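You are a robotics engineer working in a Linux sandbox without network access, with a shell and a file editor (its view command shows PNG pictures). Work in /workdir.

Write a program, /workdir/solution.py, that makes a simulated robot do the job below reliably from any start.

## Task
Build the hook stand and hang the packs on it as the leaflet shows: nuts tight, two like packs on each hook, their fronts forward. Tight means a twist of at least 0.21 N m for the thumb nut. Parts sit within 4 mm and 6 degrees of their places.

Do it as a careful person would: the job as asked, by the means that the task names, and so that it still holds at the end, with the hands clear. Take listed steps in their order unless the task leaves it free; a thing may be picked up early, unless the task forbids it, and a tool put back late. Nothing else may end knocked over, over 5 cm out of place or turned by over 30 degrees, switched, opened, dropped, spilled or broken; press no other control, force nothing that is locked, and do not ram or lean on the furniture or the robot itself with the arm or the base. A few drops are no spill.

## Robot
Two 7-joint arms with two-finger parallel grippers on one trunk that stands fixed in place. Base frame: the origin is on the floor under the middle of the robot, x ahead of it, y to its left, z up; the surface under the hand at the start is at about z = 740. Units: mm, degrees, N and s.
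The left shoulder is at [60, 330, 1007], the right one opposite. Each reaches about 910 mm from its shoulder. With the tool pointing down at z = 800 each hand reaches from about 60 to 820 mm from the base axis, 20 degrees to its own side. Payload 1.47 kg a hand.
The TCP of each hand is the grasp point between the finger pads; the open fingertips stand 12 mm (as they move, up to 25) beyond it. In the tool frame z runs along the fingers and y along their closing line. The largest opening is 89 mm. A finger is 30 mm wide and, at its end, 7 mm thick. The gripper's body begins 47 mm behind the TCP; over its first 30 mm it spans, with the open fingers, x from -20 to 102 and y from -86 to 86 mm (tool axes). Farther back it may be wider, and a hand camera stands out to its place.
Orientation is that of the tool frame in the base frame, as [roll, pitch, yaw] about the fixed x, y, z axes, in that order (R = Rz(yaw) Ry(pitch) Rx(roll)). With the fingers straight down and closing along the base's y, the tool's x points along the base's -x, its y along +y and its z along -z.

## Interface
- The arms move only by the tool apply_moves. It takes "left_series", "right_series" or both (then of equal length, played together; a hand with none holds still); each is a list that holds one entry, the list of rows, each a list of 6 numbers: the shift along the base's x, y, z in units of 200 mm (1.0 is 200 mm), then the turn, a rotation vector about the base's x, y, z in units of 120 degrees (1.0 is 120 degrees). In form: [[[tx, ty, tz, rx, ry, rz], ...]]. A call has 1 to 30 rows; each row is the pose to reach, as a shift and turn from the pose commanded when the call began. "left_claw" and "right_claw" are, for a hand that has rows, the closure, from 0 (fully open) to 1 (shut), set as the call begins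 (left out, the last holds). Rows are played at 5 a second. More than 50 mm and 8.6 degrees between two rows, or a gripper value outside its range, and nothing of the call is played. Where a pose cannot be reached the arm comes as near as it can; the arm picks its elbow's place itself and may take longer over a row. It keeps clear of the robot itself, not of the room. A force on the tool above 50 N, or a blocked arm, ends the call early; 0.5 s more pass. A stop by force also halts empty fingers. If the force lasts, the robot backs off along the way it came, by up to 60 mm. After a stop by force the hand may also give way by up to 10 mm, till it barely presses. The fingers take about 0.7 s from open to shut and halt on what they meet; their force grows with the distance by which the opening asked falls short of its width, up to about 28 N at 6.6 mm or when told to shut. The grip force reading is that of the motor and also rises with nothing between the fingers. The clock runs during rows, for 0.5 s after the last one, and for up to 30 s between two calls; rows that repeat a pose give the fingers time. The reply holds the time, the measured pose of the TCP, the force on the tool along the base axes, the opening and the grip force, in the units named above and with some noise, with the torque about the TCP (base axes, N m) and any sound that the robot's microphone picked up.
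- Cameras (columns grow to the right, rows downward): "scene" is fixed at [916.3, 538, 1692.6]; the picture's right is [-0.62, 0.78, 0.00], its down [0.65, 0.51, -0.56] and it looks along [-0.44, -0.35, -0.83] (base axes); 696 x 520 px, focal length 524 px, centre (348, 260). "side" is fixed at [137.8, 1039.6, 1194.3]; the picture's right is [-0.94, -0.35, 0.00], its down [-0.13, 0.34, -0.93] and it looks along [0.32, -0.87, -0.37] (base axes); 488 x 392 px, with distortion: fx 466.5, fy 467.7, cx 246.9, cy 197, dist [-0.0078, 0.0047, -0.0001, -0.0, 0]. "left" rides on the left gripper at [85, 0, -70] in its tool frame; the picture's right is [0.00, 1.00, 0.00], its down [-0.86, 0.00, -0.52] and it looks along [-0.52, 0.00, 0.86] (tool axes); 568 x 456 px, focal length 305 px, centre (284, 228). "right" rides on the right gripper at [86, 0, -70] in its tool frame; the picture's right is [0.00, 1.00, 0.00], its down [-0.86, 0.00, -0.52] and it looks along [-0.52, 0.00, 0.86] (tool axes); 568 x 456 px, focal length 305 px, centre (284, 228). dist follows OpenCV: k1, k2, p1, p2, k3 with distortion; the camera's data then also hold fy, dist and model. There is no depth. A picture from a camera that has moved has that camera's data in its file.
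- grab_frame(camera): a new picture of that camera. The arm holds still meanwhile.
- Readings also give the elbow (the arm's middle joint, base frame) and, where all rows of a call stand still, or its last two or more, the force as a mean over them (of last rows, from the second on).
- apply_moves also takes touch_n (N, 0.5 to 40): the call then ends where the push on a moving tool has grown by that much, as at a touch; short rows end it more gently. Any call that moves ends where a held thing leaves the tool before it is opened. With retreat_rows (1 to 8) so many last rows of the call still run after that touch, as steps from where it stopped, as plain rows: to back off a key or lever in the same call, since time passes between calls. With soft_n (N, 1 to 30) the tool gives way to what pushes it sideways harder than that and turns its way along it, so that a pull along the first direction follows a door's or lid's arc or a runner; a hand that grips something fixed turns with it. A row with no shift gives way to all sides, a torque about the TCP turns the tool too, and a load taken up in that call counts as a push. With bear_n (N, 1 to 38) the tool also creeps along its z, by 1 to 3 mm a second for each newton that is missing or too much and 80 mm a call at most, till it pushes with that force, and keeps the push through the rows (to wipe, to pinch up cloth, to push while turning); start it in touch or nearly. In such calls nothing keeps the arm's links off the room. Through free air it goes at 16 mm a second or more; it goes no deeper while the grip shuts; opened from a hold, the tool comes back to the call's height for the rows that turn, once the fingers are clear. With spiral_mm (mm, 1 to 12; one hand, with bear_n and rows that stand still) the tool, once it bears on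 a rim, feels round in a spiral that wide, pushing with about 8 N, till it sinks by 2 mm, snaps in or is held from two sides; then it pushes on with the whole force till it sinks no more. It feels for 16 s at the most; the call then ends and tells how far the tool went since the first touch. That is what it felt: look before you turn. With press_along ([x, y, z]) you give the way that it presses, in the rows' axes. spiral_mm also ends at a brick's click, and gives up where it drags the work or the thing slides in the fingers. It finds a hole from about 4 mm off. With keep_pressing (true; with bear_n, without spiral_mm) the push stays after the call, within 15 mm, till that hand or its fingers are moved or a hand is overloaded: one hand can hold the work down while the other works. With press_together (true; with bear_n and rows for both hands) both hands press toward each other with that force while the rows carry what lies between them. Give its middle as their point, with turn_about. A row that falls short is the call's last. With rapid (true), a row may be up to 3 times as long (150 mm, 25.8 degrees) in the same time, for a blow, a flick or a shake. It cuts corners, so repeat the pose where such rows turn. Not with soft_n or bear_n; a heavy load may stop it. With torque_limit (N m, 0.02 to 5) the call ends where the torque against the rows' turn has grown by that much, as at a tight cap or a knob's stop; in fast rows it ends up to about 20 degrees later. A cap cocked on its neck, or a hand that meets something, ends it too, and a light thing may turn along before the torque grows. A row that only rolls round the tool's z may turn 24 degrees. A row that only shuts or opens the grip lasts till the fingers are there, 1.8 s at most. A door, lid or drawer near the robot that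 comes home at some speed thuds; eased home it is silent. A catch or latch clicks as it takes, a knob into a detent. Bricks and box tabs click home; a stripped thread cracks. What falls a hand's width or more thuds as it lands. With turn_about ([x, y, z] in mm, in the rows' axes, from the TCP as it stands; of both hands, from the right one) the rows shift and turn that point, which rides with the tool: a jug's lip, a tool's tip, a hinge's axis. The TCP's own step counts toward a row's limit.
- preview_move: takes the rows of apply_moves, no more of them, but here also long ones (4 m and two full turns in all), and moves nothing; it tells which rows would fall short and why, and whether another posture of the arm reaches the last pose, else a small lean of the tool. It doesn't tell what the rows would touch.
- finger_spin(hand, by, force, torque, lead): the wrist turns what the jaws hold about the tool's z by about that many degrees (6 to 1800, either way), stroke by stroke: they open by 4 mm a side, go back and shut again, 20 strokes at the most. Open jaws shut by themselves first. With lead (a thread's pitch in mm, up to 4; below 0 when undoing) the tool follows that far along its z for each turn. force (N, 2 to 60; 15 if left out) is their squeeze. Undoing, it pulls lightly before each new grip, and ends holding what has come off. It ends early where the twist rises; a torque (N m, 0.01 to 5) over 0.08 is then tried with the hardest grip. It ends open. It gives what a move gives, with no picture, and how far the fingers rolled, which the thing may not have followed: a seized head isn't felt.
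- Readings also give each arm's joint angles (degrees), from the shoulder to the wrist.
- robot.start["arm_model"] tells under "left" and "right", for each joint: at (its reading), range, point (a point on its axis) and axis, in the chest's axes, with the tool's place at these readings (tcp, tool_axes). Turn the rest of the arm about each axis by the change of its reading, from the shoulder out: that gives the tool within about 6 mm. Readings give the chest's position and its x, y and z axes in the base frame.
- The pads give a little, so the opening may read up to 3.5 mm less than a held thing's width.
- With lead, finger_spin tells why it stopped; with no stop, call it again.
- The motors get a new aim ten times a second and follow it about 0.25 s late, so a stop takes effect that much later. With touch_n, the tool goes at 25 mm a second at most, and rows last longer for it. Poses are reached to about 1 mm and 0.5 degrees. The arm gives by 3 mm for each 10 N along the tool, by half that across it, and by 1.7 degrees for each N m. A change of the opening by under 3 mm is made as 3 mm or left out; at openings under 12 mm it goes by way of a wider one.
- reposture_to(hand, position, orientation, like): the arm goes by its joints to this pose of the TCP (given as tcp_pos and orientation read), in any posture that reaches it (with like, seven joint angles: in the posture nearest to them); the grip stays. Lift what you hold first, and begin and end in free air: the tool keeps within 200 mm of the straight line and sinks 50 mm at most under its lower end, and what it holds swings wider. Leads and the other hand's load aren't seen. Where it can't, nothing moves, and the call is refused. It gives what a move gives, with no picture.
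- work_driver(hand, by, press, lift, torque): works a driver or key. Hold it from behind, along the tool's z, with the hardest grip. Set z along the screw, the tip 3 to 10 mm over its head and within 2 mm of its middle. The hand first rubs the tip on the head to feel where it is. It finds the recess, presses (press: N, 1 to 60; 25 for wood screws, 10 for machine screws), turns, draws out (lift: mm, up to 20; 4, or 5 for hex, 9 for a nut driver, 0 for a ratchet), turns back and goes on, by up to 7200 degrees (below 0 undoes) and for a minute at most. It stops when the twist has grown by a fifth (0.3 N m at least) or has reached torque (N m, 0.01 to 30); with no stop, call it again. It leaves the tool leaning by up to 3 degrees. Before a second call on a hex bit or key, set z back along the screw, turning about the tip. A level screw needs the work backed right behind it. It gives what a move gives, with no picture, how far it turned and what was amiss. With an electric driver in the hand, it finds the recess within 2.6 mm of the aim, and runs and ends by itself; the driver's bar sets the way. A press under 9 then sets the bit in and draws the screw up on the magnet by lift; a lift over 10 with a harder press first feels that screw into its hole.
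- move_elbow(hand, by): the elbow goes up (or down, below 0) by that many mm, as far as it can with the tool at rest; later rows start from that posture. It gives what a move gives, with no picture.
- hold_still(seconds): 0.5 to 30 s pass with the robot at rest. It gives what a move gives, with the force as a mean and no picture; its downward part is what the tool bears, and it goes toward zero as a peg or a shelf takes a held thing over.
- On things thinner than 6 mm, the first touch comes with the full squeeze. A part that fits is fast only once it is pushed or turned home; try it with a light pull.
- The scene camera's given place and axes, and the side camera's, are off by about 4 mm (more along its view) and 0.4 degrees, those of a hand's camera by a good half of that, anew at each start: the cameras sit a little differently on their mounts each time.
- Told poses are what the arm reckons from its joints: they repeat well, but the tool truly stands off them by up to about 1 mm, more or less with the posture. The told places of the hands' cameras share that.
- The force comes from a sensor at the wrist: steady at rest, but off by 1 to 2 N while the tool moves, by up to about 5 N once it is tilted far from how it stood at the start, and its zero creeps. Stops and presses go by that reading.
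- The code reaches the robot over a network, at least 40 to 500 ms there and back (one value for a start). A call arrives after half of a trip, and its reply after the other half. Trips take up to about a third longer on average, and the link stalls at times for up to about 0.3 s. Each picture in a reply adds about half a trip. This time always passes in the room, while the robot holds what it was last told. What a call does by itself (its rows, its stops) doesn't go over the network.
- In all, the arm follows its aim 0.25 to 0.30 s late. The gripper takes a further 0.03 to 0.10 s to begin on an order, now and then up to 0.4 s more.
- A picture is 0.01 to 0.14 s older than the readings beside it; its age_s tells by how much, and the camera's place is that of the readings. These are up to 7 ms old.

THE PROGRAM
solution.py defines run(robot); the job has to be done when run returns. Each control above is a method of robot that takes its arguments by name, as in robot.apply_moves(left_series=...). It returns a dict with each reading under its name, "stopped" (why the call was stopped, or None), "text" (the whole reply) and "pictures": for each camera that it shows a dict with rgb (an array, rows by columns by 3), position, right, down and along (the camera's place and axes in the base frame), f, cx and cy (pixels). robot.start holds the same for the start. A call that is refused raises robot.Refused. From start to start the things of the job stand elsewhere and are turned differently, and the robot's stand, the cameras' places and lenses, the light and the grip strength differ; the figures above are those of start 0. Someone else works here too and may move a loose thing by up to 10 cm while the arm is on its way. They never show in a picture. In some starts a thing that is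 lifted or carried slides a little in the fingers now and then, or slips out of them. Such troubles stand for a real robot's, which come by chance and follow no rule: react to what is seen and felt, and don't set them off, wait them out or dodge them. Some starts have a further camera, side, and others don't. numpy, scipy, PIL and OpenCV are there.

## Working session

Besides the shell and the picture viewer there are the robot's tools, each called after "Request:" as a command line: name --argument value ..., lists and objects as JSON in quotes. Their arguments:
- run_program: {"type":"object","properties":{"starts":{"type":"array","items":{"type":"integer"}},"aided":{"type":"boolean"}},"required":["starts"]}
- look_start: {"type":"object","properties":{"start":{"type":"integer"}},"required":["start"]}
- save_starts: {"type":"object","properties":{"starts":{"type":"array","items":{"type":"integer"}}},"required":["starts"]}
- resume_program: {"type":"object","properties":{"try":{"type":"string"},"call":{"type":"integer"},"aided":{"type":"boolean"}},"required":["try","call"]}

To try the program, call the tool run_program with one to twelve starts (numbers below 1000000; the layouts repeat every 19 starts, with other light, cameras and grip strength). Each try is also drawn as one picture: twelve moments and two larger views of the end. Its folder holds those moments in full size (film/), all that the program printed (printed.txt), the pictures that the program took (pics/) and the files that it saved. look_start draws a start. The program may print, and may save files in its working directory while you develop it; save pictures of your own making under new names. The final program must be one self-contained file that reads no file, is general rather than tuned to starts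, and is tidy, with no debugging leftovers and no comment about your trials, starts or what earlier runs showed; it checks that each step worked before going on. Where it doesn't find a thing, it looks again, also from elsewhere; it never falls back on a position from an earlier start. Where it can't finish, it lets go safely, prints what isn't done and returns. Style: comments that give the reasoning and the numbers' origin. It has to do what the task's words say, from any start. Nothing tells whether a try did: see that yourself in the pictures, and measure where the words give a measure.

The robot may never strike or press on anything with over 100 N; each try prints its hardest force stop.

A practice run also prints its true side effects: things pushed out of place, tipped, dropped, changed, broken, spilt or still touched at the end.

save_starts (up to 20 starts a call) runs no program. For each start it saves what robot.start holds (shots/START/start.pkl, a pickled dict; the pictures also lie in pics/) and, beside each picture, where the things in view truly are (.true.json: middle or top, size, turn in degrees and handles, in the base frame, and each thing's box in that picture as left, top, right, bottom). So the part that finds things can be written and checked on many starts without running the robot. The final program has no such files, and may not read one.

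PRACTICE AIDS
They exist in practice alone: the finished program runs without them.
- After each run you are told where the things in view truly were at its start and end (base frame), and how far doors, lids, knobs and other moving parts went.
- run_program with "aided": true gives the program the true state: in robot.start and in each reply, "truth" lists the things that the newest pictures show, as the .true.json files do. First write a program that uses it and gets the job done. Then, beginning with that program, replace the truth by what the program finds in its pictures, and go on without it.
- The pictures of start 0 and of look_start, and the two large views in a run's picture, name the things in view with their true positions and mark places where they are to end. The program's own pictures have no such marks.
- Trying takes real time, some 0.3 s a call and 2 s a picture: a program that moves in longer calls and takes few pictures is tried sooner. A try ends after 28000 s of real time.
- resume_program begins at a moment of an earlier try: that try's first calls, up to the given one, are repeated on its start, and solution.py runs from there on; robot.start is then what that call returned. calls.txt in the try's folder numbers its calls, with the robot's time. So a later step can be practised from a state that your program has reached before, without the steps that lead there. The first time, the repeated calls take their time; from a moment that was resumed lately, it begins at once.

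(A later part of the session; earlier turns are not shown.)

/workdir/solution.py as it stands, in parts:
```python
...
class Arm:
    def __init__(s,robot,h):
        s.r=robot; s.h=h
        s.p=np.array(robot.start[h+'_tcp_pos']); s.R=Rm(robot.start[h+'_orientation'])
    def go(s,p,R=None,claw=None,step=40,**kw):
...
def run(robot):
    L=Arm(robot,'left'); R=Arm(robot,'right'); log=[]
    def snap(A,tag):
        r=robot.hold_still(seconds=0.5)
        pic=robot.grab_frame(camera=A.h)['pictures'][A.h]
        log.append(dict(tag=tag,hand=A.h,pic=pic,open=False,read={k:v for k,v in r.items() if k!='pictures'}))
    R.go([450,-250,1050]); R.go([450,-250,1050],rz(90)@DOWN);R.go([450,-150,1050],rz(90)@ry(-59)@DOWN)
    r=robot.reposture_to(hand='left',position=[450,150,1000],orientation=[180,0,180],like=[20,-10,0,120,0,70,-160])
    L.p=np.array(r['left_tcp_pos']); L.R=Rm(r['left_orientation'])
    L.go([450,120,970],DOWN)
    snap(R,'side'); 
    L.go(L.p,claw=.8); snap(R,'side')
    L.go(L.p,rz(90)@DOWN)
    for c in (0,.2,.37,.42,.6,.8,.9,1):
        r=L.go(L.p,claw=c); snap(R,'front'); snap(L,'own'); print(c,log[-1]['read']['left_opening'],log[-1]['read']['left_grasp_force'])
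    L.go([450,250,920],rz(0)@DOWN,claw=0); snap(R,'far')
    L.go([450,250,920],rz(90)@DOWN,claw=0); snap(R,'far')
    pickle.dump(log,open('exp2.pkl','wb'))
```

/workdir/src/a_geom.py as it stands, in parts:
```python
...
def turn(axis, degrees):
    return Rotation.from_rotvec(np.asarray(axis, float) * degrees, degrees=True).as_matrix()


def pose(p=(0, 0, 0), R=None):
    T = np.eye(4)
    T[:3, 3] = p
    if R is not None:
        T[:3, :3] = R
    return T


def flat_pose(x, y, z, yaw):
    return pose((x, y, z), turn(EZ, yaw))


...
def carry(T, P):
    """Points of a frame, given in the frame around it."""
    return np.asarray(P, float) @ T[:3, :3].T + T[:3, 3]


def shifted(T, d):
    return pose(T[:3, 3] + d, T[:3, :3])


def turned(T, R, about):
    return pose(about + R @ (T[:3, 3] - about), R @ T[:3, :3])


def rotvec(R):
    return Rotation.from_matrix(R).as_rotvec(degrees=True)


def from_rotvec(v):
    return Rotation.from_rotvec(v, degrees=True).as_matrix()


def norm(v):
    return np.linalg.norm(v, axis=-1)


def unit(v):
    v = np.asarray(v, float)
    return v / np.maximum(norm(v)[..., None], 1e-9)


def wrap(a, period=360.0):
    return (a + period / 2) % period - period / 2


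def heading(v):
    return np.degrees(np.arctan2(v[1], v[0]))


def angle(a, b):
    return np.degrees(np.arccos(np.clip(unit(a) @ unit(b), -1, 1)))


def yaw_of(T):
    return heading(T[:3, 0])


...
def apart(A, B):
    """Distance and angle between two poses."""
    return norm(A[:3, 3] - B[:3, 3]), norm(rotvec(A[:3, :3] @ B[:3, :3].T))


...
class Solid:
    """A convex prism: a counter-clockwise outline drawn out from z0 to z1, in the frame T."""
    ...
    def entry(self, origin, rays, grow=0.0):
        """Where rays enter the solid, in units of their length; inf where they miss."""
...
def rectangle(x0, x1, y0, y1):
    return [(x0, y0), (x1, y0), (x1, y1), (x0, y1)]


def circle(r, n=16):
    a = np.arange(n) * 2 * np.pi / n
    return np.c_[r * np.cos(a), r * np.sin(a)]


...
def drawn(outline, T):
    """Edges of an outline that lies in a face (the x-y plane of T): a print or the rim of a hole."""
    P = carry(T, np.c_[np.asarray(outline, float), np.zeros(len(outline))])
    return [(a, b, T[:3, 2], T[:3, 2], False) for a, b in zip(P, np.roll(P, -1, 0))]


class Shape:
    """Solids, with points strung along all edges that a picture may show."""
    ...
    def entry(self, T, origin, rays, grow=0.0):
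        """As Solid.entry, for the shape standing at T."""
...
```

View /tmp/a.png

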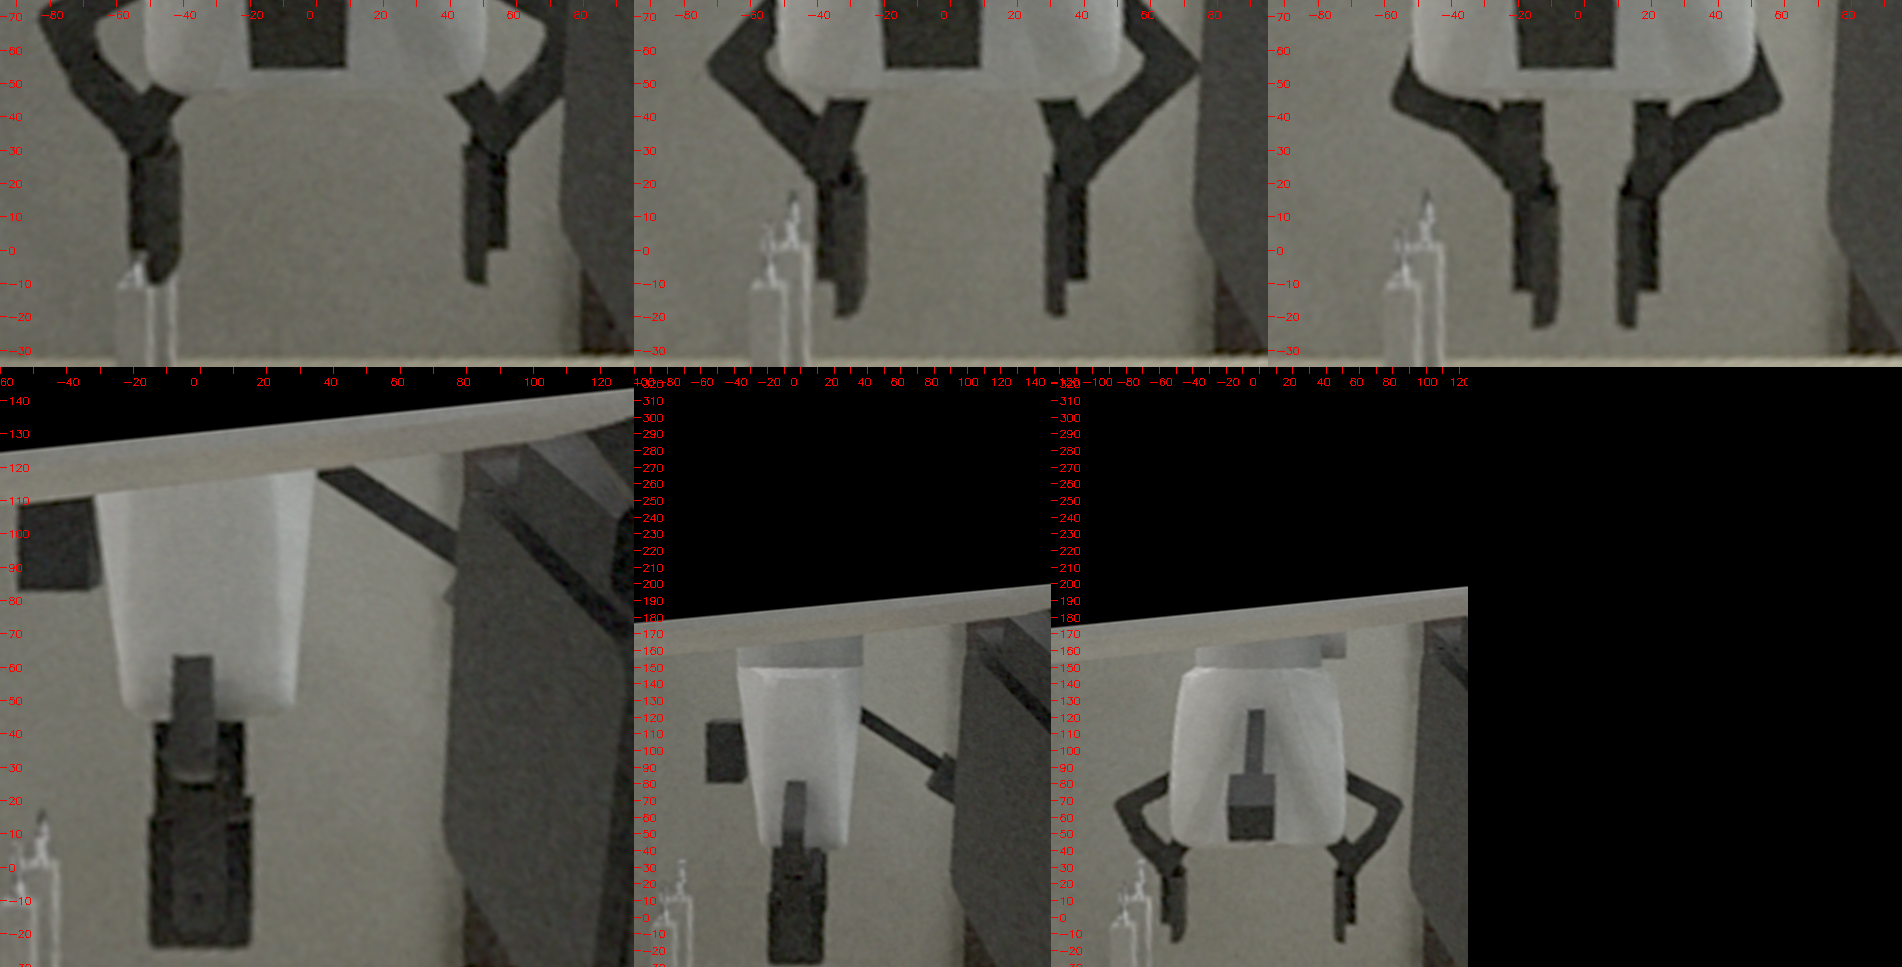

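```bash
cd /workdir
cat > src/b_parts.py <<'E'


# ---------------------------------------------------------------- the parts
# Sizes were measured in hand-camera pictures. In each part's frame z is up from its foot and -y is its front.

TABLE = 740.0
PLATE = 6.8                      # top of the base plate, on which the posts stand
SOCKET_X, SOCKET_Y, SOCKET_TOP = 146.0, 45.0, 39.0
POST_SHOULDER, POST_TOP = 127.5, 159.0
BAR_TOP = 20.0
HOOK_X = (-99.0, -33.0, 33.0, 99.0)            # middles between the bar's pairs of ribs
SADDLE_ROOF, SADDLE_TOP = 19.3, 32.0
WIRE = np.array([(0, -11.5, 6.3), (0, -71.0, 8.3), (0, -80.5, 13.5)])    # root, bend and tip
WIRE_R = 2.5
NUT_TOP = 18.0
PACK_BOX, PACK_HOLE, HOLE_R = 70.0, 85.7, 6.0
# From the leaflet's view from above: the colours from left to right, and the two rows' y from the bar's middle.
COLOURS = ('pink', 'yellow', 'blue', 'purple')
ROWS = (-22.0, -63.0)

FACING_FRONT = np.c_[EX, EZ, -EY]              # a frame whose x-y plane is a front face


def make_base():
    solids = [box(-161.3, 161.3, -69.5, 69.5, 3, PLATE)]
    lines = drawn(rectangle(-110, 110, -65, -35.2), pose((0, 0, PLATE)))
    for x in (-SOCKET_X, SOCKET_X):
        solids.append(box(x - 12.5, x + 12.5, SOCKET_Y - 12.5, SOCKET_Y + 12.5, PLATE, SOCKET_TOP))
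        lines += drawn(rectangle(-10.4, 10.4, -10.4, 10.4), pose((x, SOCKET_Y, SOCKET_TOP)))
    return Shape(solids, lines, 3.0)


def make_bar():
    solids = [box(-154, 154, -7.9, 7.9, 0, BAR_TOP)]
    lines = []
    for x in (-SOCKET_X, SOCKET_X):
        lines += drawn(rectangle(-3.5, 3.5, -3.5, 3.5), pose((x, 0, BAR_TOP)))
    for middle, side in itertools.product(HOOK_X, (-14.5, 14.5)):
        x = middle + side
        rib = [(x - 2.9, BAR_TOP), (x + 2.9, BAR_TOP), (x + 1.1, 24.2), (x - 1.1, 24.2)]
        solids.append(Solid(rib, -7.9, 7.9, pose(R=FACING_FRONT)))
    return Shape(solids, lines, 2.5)


def make_saddle():
    return [box(-9.9, 9.9, -11.4, 11.4, SADDLE_ROOF, 31.7),
            box(-9.9, 9.9, -11.4, -8.6, 0, SADDLE_ROOF), box(-9.9, 9.9, 8.6, 11.4, 0, SADDLE_ROOF)]


def make_pack():
    lines = []
    for side in (0, 180):
        lines += drawn(circle(HOLE_R) + (0, PACK_HOLE), pose(R=turn(EZ, side)) @ pose((0, -1, 0), FACING_FRONT))
    return Shape([box(-25.9, 25.9, -10.9, 10.9, 0, PACK_BOX), box(-18.9, 18.9, -1, 1, PACK_BOX, 98.5)], lines)


BASE, BAR, PACK = make_base(), make_bar(), make_pack()
POST = Shape([box(-8, 8, -8, 8, 0, POST_SHOULDER), rod((0, 0, POST_SHOULDER), (0, 0, POST_TOP), 3)])
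SADDLE = Shape(make_saddle(), step=1.5)
# The bright wire mirrors its surroundings and has no steady edges, so it only counts as a body.
HOOK = Shape(make_saddle(), step=1.5, plain=[rod(a, b, WIRE_R) for a, b in zip(WIRE, WIRE[1:])])
NUT = Shape([rod((0, 0, 5), (0, 0, NUT_TOP), 13.5), rod((0, 0, 0), (0, 0, 5), 9)],
            drawn(circle(3.2, 12), pose((0, 0, NUT_TOP))) + drawn(circle(3.2, 12), pose(R=turn(EX, 180))), 1.5)


# ---------------------------------------------------------------- the hand (tool frame)

OPEN = 89.0
DOWN = np.diag([-1.0, 1.0, -1.0])
# The hand camera's nominal place; the columns are the picture's right, down and along.
MOUNT = pose((85.6, 0, -70), np.c_[EY, unit((-0.856, 0, -0.517)), unit((-0.517, 0, 0.856))])
HANDS = {}


def fingertip(opening):
    """How far the fingertips stand beyond the TCP: they swing on 55 mm links, from 12 mm (open) to 25."""
    return np.sqrt(55.0 ** 2 - (35.5 - (OPEN - opening) / 2) ** 2) - 30.0


def hand_shape(opening):
    """Fingers, links, body, camera and wrist, as measured with the other hand's camera."""
    w = int(round(opening))
    if w not in HANDS:
        tip, y = fingertip(w), w / 2
        knuckle = (np.interp(w, (0, 18, 56, 89), (52, 60, 76, 87)), np.interp(w, (0, 18, 56, 89), (-40, -43, -55, -68)))
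        link = [(y + 1, tip - 43), (min(y, 30), -60), (50, -86), (knuckle[0], knuckle[1] - 6), knuckle, (y + 13, tip - 42)]
        link = cv2.convexHull(np.float32(link))[:, 0]
        solids = []
        for side in (0, 180):
            T = pose(R=turn(EZ, side))
            solids += [Solid(rectangle(-15, 15, y, y + 7), tip - 43, tip, T),
                       Solid(rectangle(-15, 15, y + 7, y + 13), tip - 43, tip - 11, T),
                       Solid(link, -14, 14, T @ pose(R=np.c_[EY, EZ, EX]))]
        solids += [Solid([(-38, -150), (38, -150), (27, -47), (-27, -47)], -53, 53, pose(R=FACING_FRONT)),
                   box(-57, -30, -27, 27, -120, -80), Solid(circle(52, 8), -260, -150),
                   Solid([(35, -130), (103, -88), (103, -54), (72, -54), (35, -115)], -16, 16, pose(R=FACING_FRONT))]
        HANDS[w] = Shape(solids, step=4.0), Shape(solids[:7], step=50.0)
    return HANDS[w]
E
cat > src/c_fit.py <<'E'


# ---------------------------------------------------------------- pictures, and fitting shapes to their edges

class Camera:
    """What has been learnt about one hand's camera: its place on the hand and its colour cast."""

    def __init__(self):
        self.mount = MOUNT.copy()
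        self.white = None


class View:
    """One picture of a hand camera."""

    def __init__(self, camera, picture, tcp, opening):
        self.camera, self.rgb, self.opening = camera, picture['rgb'], opening
        self.f = picture['f']
        self.c = np.array([picture['cx'], picture['cy']]) - 0.5
        self.size = np.array(self.rgb.shape[1::-1])
        if 'dist' in picture:
            K = np.array([[self.f, 0, self.c[0]], [0, picture['fy'], self.c[1]], [0, 0, 1]])
            square = np.array([[self.f, 0, self.c[0]], [0, self.f, self.c[1]], [0, 0, 1]])
            self.rgb = cv2.undistort(self.rgb, K, np.asarray(picture['dist'], float), None, square)
        # The place is taken from the TCP, so that what is seen and where the hand goes share one error.
        axes = Rotation.from_matrix(np.c_[picture['right'], picture['down'], picture['along']]).as_matrix()
        self.tool = pose(tcp, axes @ MOUNT[:3, :3].T)
        self.hand = hand_shape(opening)[1]
        # The root evens out the grain between dark and bright places.
        self.image = cv2.GaussianBlur(16 * np.sqrt(self.rgb.astype(np.float32) + 4), (0, 0), 0.6)
        self.maps = {}

    @property
    def T(self):
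        return self.tool @ self.camera.mount

    @property
    def origin(self):
        return self.T[:3, 3]

    def project(self, P):
        q = carry(inv(self.T), P)
        return self.c + self.f * q[..., :2] / np.maximum(q[..., 2:], 1.0)

    def rays(self, uv):
        uv = np.asarray(uv, float)
        return np.concatenate([(uv - self.c) / self.f, np.ones_like(uv[..., :1])], -1) @ self.T[:3, :3].T

    def on_level(self, uv, z):
        d = self.rays(uv)
        return self.origin + d * (z - self.origin[2]) / np.minimum(d[..., 2:], -1e-3)

    def sees(self, P, others=(), border=5):
        """Which points lie in the picture, and behind neither the fingers nor the other things."""
        uv = self.project(P)
        ok = ((uv > border) & (uv < self.size - border)).all(1)
        i = np.flatnonzero(ok)
        for shape, T, grow in [(self.hand, self.tool, 1.5)] + [(s, T, 1.0) for s, T in others]:
            hidden = shape.entry(T, self.origin, P[i] - self.origin, grow) < 1
            ok[i[hidden]] = False
            i = i[~hidden]
        return ok

    def edge_points(self, shape, T, others=()):
        """Indices of the shape's edge points that this picture shows."""
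        d = unit(carry(inv(T), self.origin) - shape.P)
        a, b = (d * shape.F).sum(1), (d * shape.G).sum(1)
        i = np.flatnonzero(np.where(shape.smooth, a * b < 0, np.maximum(a, b) > 0.05))
        P = carry(T, shape.P[i])
        ok = self.sees(P, others)
        return i[ok][shape.entry(T, self.origin, P[ok] - self.origin, -0.15) >= 1]

    def find_edges(self, P, tangents, reach):
        """For each point: the normal, the offset (px) of the nearest strong edge along it, and a weight."""
        uv = self.project(P)
        t = unit(self.project(P + 0.1 * tangents) - uv)
        n = np.c_[-t[:, 1], t[:, 0]]
        s = np.arange(-reach - 1.5, reach + 1.6, 0.5)
        line = uv[:, None] + s[:, None] * n[:, None]
        profile = sum(sample(self.image, line + k * t[:, None]) for k in (-1.2, 0, 1.2)) / 3
        slope, s = norm(profile[:, 2:] - profile[:, :-2]), s[1:-1]
        inner = slope[:, 1:-1]
        peaks = inner * (inner >= slope[:, :-2]) * (inner > slope[:, 2:]) * np.exp(-(s[1:-1] / reach) ** 2)
        j, k = peaks.argmax(1) + 1, np.arange(len(P))
        a, b, c = slope[k, j - 1], slope[k, j], slope[k, j + 1]
        # The grain makes slopes of about 3; a plain edge has more than 13.
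        weight = np.clip((b - 3) / 10, 0, 1) * (peaks.max(1) > 0)
        offset = s[j] + 0.25 * (a - c) / np.minimum(a - 2 * b + c, -1e-6)
        return n, np.where(weight > 0, offset, 0), weight

    def edge_terms(self, shape, T, others, reach):
        """Visible edge points, how their offsets change as they move (px/mm), the offsets and the weights."""
        i = self.edge_points(shape, T, others)
        if len(i) < 4:
            return np.zeros((0, 3)), np.zeros((0, 3)), np.zeros(0), np.zeros(0)
        P = carry(T, shape.P[i])
        n, offset, weight = self.find_edges(P, shape.T[i] @ T[:3, :3].T, reach)
        q = carry(inv(self.T), P)
        rate = np.c_[n, -(n * q[:, :2]).sum(1) / q[:, 2]] * self.f / q[:, 2:]
        return P, rate @ self.T[:3, :3].T, offset, weight


def sample(image, uv):
    uv = np.asarray(uv, np.float32)
    return cv2.remap(image, uv[..., 0], uv[..., 1], cv2.INTER_LINEAR, borderMode=cv2.BORDER_REPLICATE)


def jacobian(P, rate, frame):
    """Change of the edge offsets with shifts (mm) and turns (degrees) along the axes of a frame."""
    R = frame[:3, :3]
    return np.c_[rate @ R, np.radians(np.cross(P - frame[:3, 3], rate) @ R)]


def robust_step(J, offset, weight, scale, stiffness, gone):
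    """Least squares that discounts stray edges, with a spring back to where the fit began."""
    x = np.zeros(J.shape[1])
    for k in (3.0, 2.0, 1.0, 1.0, 1.0):
        w = weight / (1 + ((offset - J @ x) / (k * scale)) ** 2)
        x = np.linalg.solve(J.T @ (J * w[:, None]) + np.diag(stiffness), J.T @ (w * offset) - stiffness * gone)
    return x


def moved(T, frame, x):
    R = frame[:3, :3]
    return shifted(turned(T, from_rotvec(R @ x[3:]), frame[:3, 3]), R @ x[:3])


# How far a fit is expected to shift (mm) and turn (degrees) along each axis.
ON_TABLE = (10, 10, 0.01, 0.01, 0.01, 15)
ANY_WAY = (10, 10, 5, 10, 10, 15)
IN_FINGERS = (3, 0.2, 1.5, 0.2, 5, 0.2)
COARSE, FINE = (10, 7, 5, 3, 2, 2), (4, 3, 2, 1.5)


def fit(shape, T, views, freedom=ON_TABLE, others=(), reaches=FINE, axes=np.eye(3)):
    """Moves a shape till its edges lie on those in the pictures. Gives the pose and the share of edges found."""
    # Neighbouring edge points do not err independently, hence the firm spring.
    stiffness = 10 / np.asarray(freedom, float) ** 2
    gone, share = np.zeros(6), 0.0
    for reach in reaches:
        P, rate, offset, weight = map(np.concatenate, zip(*[v.edge_terms(shape, T, others, reach) for v in views]))
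        if len(P) < 10:
            return T, 0.0
        frame = pose(carry(T, shape.middle), axes)
        J = jacobian(P, rate, frame)
        x = robust_step(J, offset, weight, reach / 4, stiffness, gone)
        T, gone = moved(T, frame, x), gone + x
        share = np.mean(np.minimum(2 * weight, 1) * (np.abs(offset - J @ x) < 0.8))
    return T, share


def calibrate(camera, views, T, others=()):
    """Finds the camera's true place on the hand, and the base's pose, from views of the base from all round."""
    stiffness = 1 / np.array([20, 20, 2, 0.01, 0.01, 10, 4, 4, 8, 0.5, 0.5, 0.5]) ** 2
    gone = np.zeros(12)
    for reach in (14, 10, 8, 6, 4, 3, 2, 2, 1.5):
        frame = pose(T[:3, 3])
        terms = [v.edge_terms(BASE, T, others, reach) for v in views]
        J = np.vstack([np.c_[jacobian(P, rate, frame), -jacobian(P, rate, v.T)] for v, (P, rate, _, _) in zip(views, terms)])
        offset, weight = (np.concatenate([t[k] for t in terms]) for k in (2, 3))
        x = robust_step(J, offset, weight, reach / 4, stiffness * (30 if reach > 6 else 3), gone)
        T, gone = moved(T, frame, x[:6]), gone + x
        camera.mount = camera.mount @ pose(x[6:9], from_rotvec(x[9:]))
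    return T, np.mean(np.minimum(2 * weight, 1) * (np.abs(offset - J @ x) < 0.8))
E
cat > src/e_arm.py <<'E'


# ---------------------------------------------------------------- the arms

class Trouble(Exception):
    """A step did not go as planned."""


def split(R):
    """A tool orientation as a lean from straight down (a rotation vector) and a spin about the vertical."""
    axis = np.cross(-EZ, R[:, 2])
    lean = unit(axis) * angle(-EZ, R[:, 2])
    return lean, heading((from_rotvec(-lean) @ R @ DOWN)[:, 0])


def tool_axes(spin, lean=(0, 0, 0)):
    return from_rotvec(lean) @ turn(EZ, spin) @ DOWN


class Kinematics:
    """The arm's joints, from the model that the robot gives."""

    def __init__(self, model, chest):
        self.at = np.array(model['at'], float)
        self.low, self.high = np.array(model['range'], float).T
        self.points = carry(chest, model['point'])
        self.axes = unit(model['axis']) @ chest[:3, :3].T
        self.cross = np.array([np.cross(np.eye(3), a) for a in self.axes])
        self.tool = chest @ pose(model['tcp'], Rotation.from_matrix(np.transpose(model['tool_axes'])).as_matrix())
        self.shoulder = self.points[0]
        # The first joint's reading when the arm points straight ahead is 0; it may count either way round.
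        self.sense = np.sign(self.axes[0][2])

    def forward(self, q):
        """The tool's pose, and each joint's place and axis."""
        a = np.radians(q - self.at)[:, None, None]
        turns = np.eye(3) + np.sin(a) * self.cross + (1 - np.cos(a)) * (self.cross @ self.cross)
        R, p, points, axes = np.eye(3), np.zeros(3), [], []
        for Q, point, axis in zip(turns, self.points, self.axes):
            points.append(R @ point + p)
            axes.append(R @ axis)
            R = R @ Q
            p = points[-1] - R @ point
        return pose(p, R) @ self.tool, np.array(points), np.array(axes)

    def azimuth(self, p):
        return heading(p - self.shoulder)

    def settle(self, T, q):
        """Joint angles near q that reach T with the elbow as upright as may be, or None."""
        q = np.array(q, float)
        for k in range(40):
            now, points, axes = self.forward(q)
            error = np.r_[(T[:3, 3] - now[:3, 3]) / 300, np.radians(rotvec(T[:3, :3] @ now[:3, :3].T))]
            if norm(error) < 1e-3:
                q[[4, 6]] = wrap(q[[4, 6]])
                return q
            J = np.c_[np.cross(axes, now[:3, 3] - points) / 300, axes].T
            J[:, 2] *= 0.2
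            step = J.T @ np.linalg.solve(J @ J.T + (1e-4 + 0.02 * norm(error)) * np.eye(6), error)
            step[2] *= 0.2
            q += np.degrees(step) * min(1.0, 0.5 / np.abs(step).max())
            q[3] = max(q[3], 30.0)
        return None

    def solve(self, T, margin=8.0):
        """An elbow-up posture for the tool pose that keeps off the joints' ends and the stretched arm, or None."""
        wrist = T[:3, 3] - 247 * T[:3, 2]
        if not 200 < norm(wrist - self.shoulder) < 725:
            return None
        a = self.azimuth(wrist)
        q = self.settle(T, (self.sense * a, 10, 0, 110, 0, 60, self.last_joint(a, split(T[:3, :3])[1])))
        if q is None or q[3] < 40 or np.any(q < self.low + margin) or np.any(q > self.high - margin):
            return None
        return q

    def last_joint(self, azimuth, spin):
        """The last joint is at its end when the camera's side of the hand faces the shoulder."""
        return self.sense * wrap(azimuth - spin - 180)


class Arm:
    def __init__(self, robot, name):
        self.robot, self.name = robot, name
        self.side = 1 if name == 'left' else -1
        start = robot.start
        self.joints = Kinematics(start['arm_model'][name], pose(start['chest position'], np.transpose(start['chest axes'])))
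        self.camera = Camera()
        self.read(start)
        self.aim = self.T.copy()

    def read(self, reply):
        n = self.name
        self.T = pose(reply[n + '_tcp_pos'], Rotation.from_euler('xyz', reply[n + '_orientation'], degrees=True).as_matrix())
        self.q = np.array(reply[n + '_joint angles'], float)
        self.opening = reply[n + '_opening']
        self.force = np.array(reply[n + '_wrist_force'], float)
        self.stopped, self.text = reply['stopped'], reply['text']

    def call(self, tool, **arguments):
        """Any tool that moves this arm by itself."""
        self.read(getattr(self.robot, tool)(hand=self.name, **arguments))
        self.aim = self.T.copy()

    def rows(self, poses):
        return [np.r_[(T[:3, 3] - self.aim[:3, 3]) / 200, rotvec(T[:3, :3] @ self.aim[:3, :3].T) / 120].tolist() for T in poses]

    def play(self, poses, opening=None, **options):
        """One call of apply_moves through these poses."""
        if opening is not None:
            options[self.name + '_claw'] = float(np.clip(1 - opening / OPEN, 0, 1))
        self.read(self.robot.apply_moves(**{self.name + '_series': [self.rows(poses)]}, **options))
        feeling = any(k in options for k in ('bear_n', 'soft_n', 'spiral_mm'))
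        distance, twist = apart(self.T, poses[-1])
        arrived = not self.stopped and distance < 3 and twist < 2
        self.aim = poses[-1].copy() if arrived and not feeling else self.T.copy()
        return arrived

    def steps(self, targets, pace):
        """Straight lines through the targets, cut into rows that the robot accepts."""
        poses, A = [], self.aim
        for B in targets:
            distance, twist = apart(A, B)
            n = int(max(1, np.ceil(distance / pace), np.ceil(twist / 8.0)))
            v = rotvec(B[:3, :3] @ A[:3, :3].T)
            poses += [pose(A[:3, 3] + (B[:3, 3] - A[:3, 3]) * s, from_rotvec(v * s) @ A[:3, :3]) for s in np.arange(1, n + 1) / n]
            A = B
        return poses

    def move(self, *targets, pace=40.0, opening=None, **options):
        """Goes straight to each target in turn, pace mm a row. Tells whether it got there."""
        poses = self.steps(targets, pace)
        poses.append(poses[-1])
        # Rows are turns from the call's first pose, so a call must stay short of half a turn.
        for i in range(0, len(poses), 20):
            if not self.play(poses[i:i + 20], opening, **options):
                return False
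            opening = None
        return True

    def grip(self, opening):
        self.play([self.aim] * 2, opening)

    def sweep(self, goal, q):
        """Poses on a straight way to the goal, spinning the way round that leaves the last joint room."""
        (lean0, spin0), (lean1, spin1) = split(self.aim[:3, :3]), split(goal[:3, :3])
        k = self.joints
        wanted = wrap(k.azimuth(goal[:3, 3]) - k.azimuth(self.aim[:3, 3])) - k.sense * (q[6] - self.q[6])
        spin = wanted + wrap(spin1 - spin0 - wanted)
        a, b = self.aim[:3, 3], goal[:3, 3]
        n = int(max(1, np.ceil(norm(b - a) / 44), np.ceil(np.hypot(spin, norm(lean1 - lean0)) / 7.5)))
        return [pose(a + (b - a) * s, tool_axes(spin0 + spin * s, lean0 + (lean1 - lean0) * s)) for s in np.arange(1, n + 1) / n]

    def reposture(self, T, q):
        try:
            self.call('reposture_to', position=T[:3, 3].tolist(), like=q.tolist(),
                      orientation=Rotation.from_matrix(T[:3, :3]).as_euler('xyz', degrees=True).tolist())
        except self.robot.Refused:
            return False
        return apart(self.T, T)[0] < 5

    def look(self):
        picture = self.robot.grab_frame(camera=self.name)['pictures'][self.name]
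        return View(self.camera, picture, self.T[:3, 3], self.opening)
E
cat > dev/build.sh <<'E'
#!/bin/bash
# build.sh [extra files]: library + extras -> solution.py
cd /workdir; cat src/[a-e]_*.py > dev/lib.py; cat dev/lib.py "$@" > solution.py
E
chmod +x dev/build.sh; dev/build.sh; python3 - <<'E'
import sys; sys.path.insert(0,'dev')
from lib import *
import pickle,time
class Rb: start=pickle.load(open('shots/0/start.pkl','rb'))
log=pickle.load(open('dev/exp1.pkl','rb'))
A={h:Arm(Rb,h) for h in('left','right')}
for l in log[::4]:
    a=A[l['hand']]; a.read(l['read']); T=a.joints.forward(a.q)[0]
    t=time.time(); q=a.joints.solve(a.T,0); t=time.time()-t
    print(l['hand'],np.round(apart(T,a.T),1),a.q.round(),None if q is None else q.round(),round(t*1000), a.joints.last_joint(a.joints.azimuth(a.T[:3,3]),split(a.T[:3,:3])[1]).round())
for h,idx in(('left',range(0,12)),('left',(0,3,5,9,11)),('right',range(32,39))):
    c=Camera(); vs=[View(c,log[i]['pic'],log[i]['read'][h+'_tcp_pos'],89) for i in idx]
    t=time.time();T,s=calibrate(c,vs,flat_pose(450,35,740,-93)); D=inv(MOUNT)@c.mount
    print(T[:3,3].round(2),yaw_of(T).round(2),s,D[:3,3].round(2),rotvec(D[:3,:3]).round(2),time.time()-t)
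E
```

```text
left [0.6 0.1] [  26.   -9.    9.  139.    2.   50. -146.] [  36.   -9.   -0.  139.   -0.   50. -144.] 1 -145.0
left [0.8 0.1] [ 29.   6.  -0. 121.   0.  52.  28.] [ 29.   6.   0. 121.   0.  52.  28.] 1 29.0
left [0.4 0. ] [ 14.  11.   6. 129.  -2.  41.  20.] [ 19.  11.  -0. 129.  -0.  41.  19.] 1 19.0
left [0.5 0.1] [  -6.   15.   34.  130.    5.   63. -155.] [  27.   12.    0.  130.   13.   64. -162.] 1 -146.0
left [0.6 0.2] [  -7.   19.   51.  115.    5.   73. -137.] [  40.   13.    0.  115.   18.   75. -148.] 1 -130.0
left [0.3 0.1] [-10. -45.  -0. 169.  -0.  56. -11.] [-11. -45.   0. 169.   0.  56. -11.] 1 -11.0
left [0.7 0.1] [-50.  -2.  22. 146.   1.  36. -58.] [-27.  -2.  -0. 146.  -0.  36. -57.] 1 -58.0
left [0.4 0.1] [ -38.   30.   23.   79.    8.   93. -136.] [ -21.   28.    0.   78.   17.   95. -143.] 1 -133.0
right [0.4 0.1] [  53.   -1.   -8.  129.   -0.   52. -135.] [  44.   -1.   -0.  129.    0.   52. -136.] 1 -136.0
right [0.4 0.1] [ 67.  16. -34. 110.  11.  57.  29.] [ 36.  14.  -0. 110.   0.  56.  36.] 1 36.0
right [0.7 0.1] [ 54.   8. -53. 124.   8.  51.  -3.] [  2.   5.  -0. 124.  -0.  51.   3.] 1 3.0
right [0.8 0. ] [  35.   61.  -18.   49.   12.   63. -158.] [  27.   59.   -0.   49.   -5.   63. -151.] 1 -154.0
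[447.69  37.95 740.04] -94.23 0.87663525 [-0.96  1.88 -8.48] [-0.27 -0.06 -0.1 ] 0.3413665294647217
[447.72  37.84 739.17] -94.26 0.87994456 [-1.02  1.4  -7.71] [-0.27 -0.05 -0.05] 0.17925500869750977
[447.8   37.99 740.53] -94.46 0.87311035 [ 0.57  1.84 -4.74] [-0.01  0.15 -0.09] 0.2425532341003418
```

```bash
cd /workdir; python3 - <<'E'
import pickle,numpy as np
p=pickle.load(open('shots/0/start.pkl','rb'))['pictures']['scene']
for u,v in((355,387),(493,385)):
    d=p['along']+p['right']*(u-p['cx'])/p['f']+p['down']*(v-p['cy'])/p['f']; print(p['position']+d*(752-p['position'][2])/d[2])
E
cat > dev/xcommon.py <<'E'

import pickle
def fmt(T): return f"{T[:3,3].round(2)} yaw {yaw_of(T):.2f} rv {split(T[:3,:3]@DOWN)[0][:2].round(2)}"
LOG=[]
def setup(robot):
    L,R=Arm(robot,'left'),Arm(robot,'right')
    L.camera.mount=MOUNT@pose([-0.96,1.88,-8.48],from_rotvec([-0.27,-0.06,-0.1]))
    R.camera.mount=MOUNT@pose([0.57,1.84,-4.74],from_rotvec([-0.01,0.15,-0.09]))
    return L,R
def travel(A,T,z=1010):
    q=A.joints.solve(T,0)
    up=shifted(A.aim,EZ*max(0,z-A.aim[2,3])); hi=shifted(T,EZ*max(0,z-T[2,3]))
    A.move(up); ok=A.move(*A.sweep(hi,q),T,pace=48)
    if not ok: print('travel short',A.stopped,apart(A.T,T),A.q)
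def lookpose(p,d,spin,back=0):
    R=turn(EZ,spin)@turn(EY,back)@DOWN; C=pose(R=R)@MOUNT
    return pose(np.array(p)-C[:3,2]*d-C[:3,3],R)
def snap(A,tag):
    v=A.look(); LOG.append((tag,A.name,v.rgb,v.tool,v.opening)); return v
def looks(A,p,d,spins,tag,z=0):
    vs=[]
    for k,s in enumerate(spins):
        travel(A,lookpose(p,d,s),z if k==0 else 0); vs.append(snap(A,tag))
    return vs
def say(A,t): print(t,'|',A.stopped,A.T[:3,3].round(2),'F',A.force,'op',A.opening,'|',[l for l in A.text.split('\n') if not l.startswith(('left_','right_','chest','t:','left joints','right joints'))])
def inhand(A,shape,G,tag):
    v=snap(A,tag); T,s=fit(shape,v.tool@inv(G),[v],IN_FINGERS,axes=v.tool[:3,:3]); G2=inv(T)@v.tool; D=inv(G2)@G
    print(' inhand',tag,round(s,2),D[:3,3].round(2),rotvec(D[:3,:3]).round(2)); return G2
E
cat > dev/x1.py <<'E'
def run(robot):
    L,R=setup(robot)
    travel(R,pose((330,-520,1050),tool_axes(20)))
    T=pose((450,300,1050),tool_axes(0)); print(L.reposture(T,L.joints.solve(T)))
    B=flat_pose(447.7,38,740,-94.24); posts=[]
    for y,sx in((380,146),(450,-146)):
        vs=looks(L,(555,y,860),200,(90,0),'post',1010)
        P,s=fit(POST,flat_pose(555,y,748,-90),vs,(3,3,1,2,2,5)); print('post',fmt(P),s)
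        G=pose((0,0,122.5),tool_axes(180))
        travel(L,shifted(P@G,EZ*70),0); L.grip(36); L.move(P@G,pace=25); say(L,'down'); L.grip(0); say(L,'grip')
        L.move(shifted(L.aim,EZ*60),pace=15); say(L,'lift')
        S=B@pose((sx,45,PLATE))
        travel(L,shifted(S@G,EZ*60),1000); G=inhand(L,POST,G,'postheld')
        L.move(shifted(S@G,EZ*37),pace=20); say(L,'above'); L.move(shifted(S@G,EZ*-3),pace=4,touch_n=8); say(L,'in'); print(' depth',(L.T@inv(G))[2,3]-S[2,3])
        L.play([L.aim]*8,bear_n=20); say(L,'bear'); print(' depth',(L.T@inv(G))[2,3]-S[2,3])
        L.grip(36); L.move(shifted(L.aim,EZ*70))
        L.grip(89)
        vs=looks(L,S[:3,3]+EZ*110,200,(0,90),'postin')
        P,s=fit(POST,S,vs,(3,3,1,2,2,5)); print('post in',fmt(inv(B)@P),s,carry(inv(B)@P,(0,0,159))); posts.append(P)
        B2,s=fit(BASE,B,vs); print('base',fmt(B2),s)
    vs=looks(L,(303,8,750),260,(0,90),'bar',1010)
    Q,s=fit(BAR,flat_pose(303.8,8.7,740,-97.4),vs); print('bar',fmt(Q),s)
    G=pose((0,0,28),tool_axes(180))
    travel(L,shifted(Q@G,EZ*70),0); L.grip(36); L.move(Q@G,pace=25); say(L,'down'); L.grip(0); say(L,'grip')
    L.move(shifted(L.aim,EZ*60),pace=15); say(L,'lift')
    a,b=[carry(P,(0,0,159)) for P in posts]; m=(a+b)/2; print('studs',a,b,norm(a-b))
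    S=flat_pose(m[0],m[1],740+PLATE+127.5,heading(a-b))
    travel(L,shifted(S@G,EZ*60),1000); G=inhand(L,BAR,G,'barheld')
    L.move(shifted(S@G,EZ*37),pace=20); say(L,'above'); L.move(shifted(S@G,EZ*-3),pace=4,touch_n=8); say(L,'in'); print(' depth',(L.T@inv(G))[2,3]-S[2,3])
    if (L.T@inv(G))[2,3]-S[2,3]>3:
        L.play([L.aim]*8,bear_n=12,spiral_mm=3); say(L,'bear'); print(' depth',(L.T@inv(G))[2,3]-S[2,3])
    L.grip(36); L.move(shifted(L.aim,EZ*70)); L.grip(89)
    vs=looks(L,S[:3,3],260,(90,0),'baron')
    Q,s=fit(BAR,S,vs,ANY_WAY); print('bar on',fmt(inv(B)@Q),s)
    for (x,y),sx in(((469.4,525),-146),((640,316),146)):
        vs=looks(L,(x,y,750),250,(0,60),'nut',1010)
        N,s=fit(NUT,flat_pose(x,y,740,0),vs,(10,10,.01,.01,.01,.01),reaches=COARSE); print('nut',fmt(N),s)
        G=pose((0,0,29),tool_axes(60))
        travel(L,shifted(N@G,EZ*70),0); L.grip(44); L.move(N@G,pace=25); say(L,'down'); L.grip(0); say(L,'grip')
        L.move(shifted(L.aim,EZ*60),pace=15); say(L,'lift')
        S=pose(carry(Q,(sx,0,20)))
        travel(L,shifted(S@G,EZ*40),1000); G2=inhand(L,NUT,G,'nutheld')
        L.move(shifted(S@G,EZ*17),pace=20); say(L,'above'); L.move(shifted(S@G,EZ*-1),pace=3,touch_n=4); say(L,'in'); print(' depth',(L.T@inv(G))[2,3]-S[2,3])
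        snap(L,'nuton')
        for k in range(4):
            L.call('finger_spin',by=1800,lead=1.0,torque=0.3); say(L,'spin'); print(L.q, robot.hold_still(seconds=.5)['t'])
            snap(L,'spun')
            if 'twist' in L.text or 'torque ' in L.text or L.stopped: break
        L.grip(44); L.move(shifted(L.aim,EZ*70)); L.grip(89)
        vs=looks(L,S[:3,3],200,(0,90),'nutdone')
        N,s=fit(NUT,S,vs,(3,3,5,.01,.01,.01),reaches=COARSE); print('nut on',fmt(inv(S)@N),s)
        B2,s=fit(BASE,B,vs,reaches=COARSE); print('base',fmt(B2),s)
    pickle.dump(LOG,open('log.pkl','wb'))
E
dev/build.sh dev/xcommon.py dev/x1.py
```

```text
[629.52597604 326.94839792 752.        ]
[466.20947144 526.41479149 752.        ]
```

```bash
cd /workdir; sed -i 's/(640,316)/(632,325.5)/' dev/x1.py; dev/build.sh dev/xcommon.py dev/x1.py
```

```text
(no output)
```

Request:
run_program --starts '[0]' --aided true

```text
start 0: the program crashed; ended at 13 s after 4 calls; force stops 0; side effects: none; picture: runs/006_start0/film.png
truly, at the start (base frame, mm): hook stand base middle [447.0, 38.0, 759.0], turned -94.0 degrees; square post middle [555.0, 450.0, 827.0], turned -90.0 degrees; square post middle [555.0, 380.0, 827.0], turned -90.0 degrees; crossbar middle [303.0, 8.0, 752.0], turned 83.0 degrees; saddle hook middle [393.0, 506.0, 756.0], turned 62.0 degrees; hair tie pack middle [525.0, -310.0, 789.0], turned -88.0 degrees; hair tie pack middle [579.0, -237.0, 789.0], turned -169.0 degrees; saddle hook middle [275.0, 373.0, 787.0], turned 128.0 degrees; hair clip pack middle [408.0, -336.0, 789.0], turned -56.0 degrees; hair clip pack middle [305.0, -235.0, 789.0], turned -17.0 degrees; saddle hook middle [615.0, 546.0, 756.0], turned -179.0 degrees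; shower cap pack middle [380.0, -403.0, 789.0], turned 156.0 degrees; shower cap pack middle [618.0, 102.0, 789.0], turned -51.0 degrees; saddle hook middle [341.0, 254.0, 756.0], turned 88.0 degrees; hair net pack middle [657.0, -403.0, 789.0], turned 173.0 degrees; hair net pack middle [448.0, -199.0, 789.0], turned -28.0 degrees
truly, at the end (base frame, mm): hook stand base middle [447.0, 38.0, 759.0], turned -94.0 degrees; square post middle [555.0, 450.0, 827.0], turned -90.0 degrees; square post middle [555.0, 380.0, 827.0], turned -90.0 degrees; crossbar middle [303.0, 8.0, 752.0], turned 83.0 degrees; saddle hook middle [393.0, 506.0, 756.0], turned 62.0 degrees; hair tie pack middle [525.0, -310.0, 789.0], turned -88.0 degrees; hair tie pack middle [579.0, -237.0, 789.0], turned -169.0 degrees; saddle hook middle [275.0, 373.0, 787.0], turned 128.0 degrees; hair clip pack middle [408.0, -336.0, 789.0], turned -56.0 degrees; hair clip pack middle [305.0, -235.0, 789.0], turned -17.0 degrees; saddle hook middle [615.0, 546.0, 756.0], turned -179.0 degrees; shower cap pack middle [380.0, -403.0, 789.0], turned 156.0 degrees; shower cap pack middle [618.0, 102.0, 789.0], turned -51.0 degrees; saddle hook middle [341.0, 254.0, 756.0], turned 88.0 degrees; hair net pack middle [657.0, -403.0, 789.0], turned 173.0 degrees; hair net pack middle [448.0, -199.0, 789.0], turned -28.0 degrees
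Traceback (most recent call last):
  File "solution.py", line 639, in run
    T=pose((450,300,1050),tool_axes(0)); print(L.reposture(T,L.joints.solve(T)))
                                               ~~~~~~~~~~~^^^^^^^^^^^^^^^^^^^^^
  File "solution.py", line 599, in reposture
    self.call('reposture_to', position=T[:3, 3].tolist(), like=q.tolist(),
                                                               ^^^^^^^^
AttributeError: 'NoneType' object has no attribute 'tolist'
```

```bash
cd /workdir; cat runs/006*/printed.txt | cut -c1-420
```

```text
Traceback (most recent call last):
  File "solution.py", line 639, in run
    T=pose((450,300,1050),tool_axes(0)); print(L.reposture(T,L.joints.solve(T)))
                                               ~~~~~~~~~~~^^^^^^^^^^^^^^^^^^^^^
  File "solution.py", line 599, in reposture
    self.call('reposture_to', position=T[:3, 3].tolist(), like=q.tolist(),
                                                               ^^^^^^^^
AttributeError: 'NoneType' object has no attribute 'tolist'
```

```bash
cd /workdir; sed -i 's/T=pose((450,300,1050),tool_axes(0))/T=pose((450,300,1050),tool_axes(60))/' dev/x1.py; dev/build.sh dev/xcommon.py dev/x1.py
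```

```text
(no output)
```

Request:
run_program --starts '[0]' --aided true

```text
start 0: the program crashed; ended at 391 s after 130 calls; force stops 0; side effects: none; picture: runs/007_start0/film.png
truly, at the start (base frame, mm): hook stand base middle [447.0, 38.0, 759.0], turned -94.0 degrees; square post middle [555.0, 450.0, 827.0], turned -90.0 degrees; square post middle [555.0, 380.0, 827.0], turned -90.0 degrees; crossbar middle [303.0, 8.0, 752.0], turned 83.0 degrees; saddle hook middle [393.0, 506.0, 756.0], turned 62.0 degrees; hair tie pack middle [525.0, -310.0, 789.0], turned -88.0 degrees; hair tie pack middle [579.0, -237.0, 789.0], turned -169.0 degrees; saddle hook middle [275.0, 373.0, 787.0], turned 128.0 degrees; hair clip pack middle [408.0, -336.0, 789.0], turned -56.0 degrees; hair clip pack middle [305.0, -235.0, 789.0], turned -17.0 degrees; saddle hook middle [615.0, 546.0, 756.0], turned -179.0 degrees; shower cap pack middle [380.0, -403.0, 789.0], turned 156.0 degrees; shower cap pack middle [618.0, 102.0, 789.0], turned -51.0 degrees; saddle hook middle [341.0, 254.0, 756.0], turned 88.0 degrees; hair net pack middle [657.0, -403.0, 789.0], turned 173.0 degrees; hair net pack middle [448.0, -199.0, 789.0], turned -28.0 degrees
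truly, at the end (base frame, mm): hook stand base middle [447.0, 38.0, 759.0], turned -94.0 degrees; square post middle [503.0, 180.0, 826.0], turned -97.0 degrees; square post middle [481.0, -111.0, 826.0], turned -94.0 degrees; crossbar middle [492.0, 35.0, 887.0], turned 86.0 degrees; saddle hook middle [393.0, 506.0, 756.0], turned 62.0 degrees; hair tie pack middle [525.0, -310.0, 789.0], turned -88.0 degrees; hair tie pack middle [579.0, -237.0, 789.0], turned -169.0 degrees; saddle hook middle [275.0, 373.0, 787.0], turned 128.0 degrees; hair clip pack middle [408.0, -336.0, 789.0], turned -56.0 degrees; hair clip pack middle [305.0, -235.0, 789.0], turned -17.0 degrees; saddle hook middle [615.0, 546.0, 756.0], turned -179.0 degrees; shower cap pack middle [380.0, -403.0, 789.0], turned 156.0 degrees; shower cap pack middle [618.0, 102.0, 789.0], turned -51.0 degrees; saddle hook middle [341.0, 254.0, 756.0], turned 88.0 degrees; hair net pack middle [657.0, -403.0, 789.0], turned 173.0 degrees; hair net pack middle [448.0, -199.0, 789.0], turned -28.0 degrees
702
bar on [ -0.41  46.08 134.94] yaw 0.18 rv [1.63 0.02] 0.8656508
nut [469.75 525.29 740.  ] yaw -0.00 rv [ 0. -0.] 0.67568296
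down | None [470.6 525.4 768.7] F [-0.3 -0.2  0.5] op 43.7 | []
grip | None [470.5 525.4 768.8] F [-0.4 -0.2  0.3] op 26.9 | []
lift | None [470.2 525.1 829.6] F [-0.3 -0.3 -0.2] op 26.9 | []
 inhand nutheld 0.57 [ 0.87 -0.   -0.1 ] [-0.   -1.32  0.  ]
above | None [503.8 180.9 940.9] F [-0.6 -0.6  0. ] op 26.9 | []
in | stopped in row 6 (left hand): the force on the tool changed by as much as was asked; the commanded pose now lies on the row's line, as far along as the tool got [504.1 180.4 929.9] F [-0.2 -0.4  0.4] op 26.9 | ["stopped in row 6 (left hand): the force on the tool changed by as much as was asked; the commanded pose now lies on the row's line, as far along as the tool got"]
 depth 5.9296465508545
spin | None [502.8 181.8 927.1] F [-0.2 -0.2  0.3] op 41.0 | ['fingers rolled: 950.0', 'strokes: 6']
[   1.8    1.9   16.8  121.7   -0.4   56.3 -151.7] 278.0
spin | None [502.4 180.4 925.1] F [-0.1  0.3  0.2] op 40.2 | ['fingers rolled: 900.0', 'strokes: 6']
[   6.     1.9   12.6  122.1    0.    55.6 -152.2] 339.9
spin | the twist at the wrist rose to the torque asked for [502.4 181.2 922.7] F [ 0.5 -0.2  0.3] op 40.6 | ['fingers rolled: 308.0', 'strokes: 4', 'stopped: the twist at the wrist rose to the torque asked for']
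[ 7.700e+00  2.300e+00  1.080e+01  1.219e+02  1.000e-01  5.580e+01
 -7.350e+01] 376.7
nut on [ 0.01 -0.57  0.02] yaw 0.00 rv [ 0. -0.] 0.5833162
base [448.03  37.81 740.  ] yaw -94.24 rv [-0.  0.] 0.8598512
Traceback (most recent call last):
  File "solution.py", line 671, in run
    vs=looks(L,(x,y,750),250,(0,60),'nut',1010)
  File "solution.py", line 630, in looks
    travel(A,lookpose(p,d,s),z if k==0 else 0); vs.append(snap(A,tag))
    ~~~~~~^^^^^^^^^^^^^^^^^^^^^^^^^^^^^^^^^^^^
  File "solution.py", line 620, in travel
    A.move(up); ok=A.move(*A.sweep(hi,q),T,pace=48)
                           ~~~~~~~^^^^^^
  File "solution.py", line 591, in sweep
    wanted = wrap(k.azimuth(goal[:3, 3]) - k.azimuth(self.aim[:3, 3])) - k.sense * (q[6] - self.q[6])
                                                                                    ~^^^
TypeError: 'NoneType' object is not subscriptable
```

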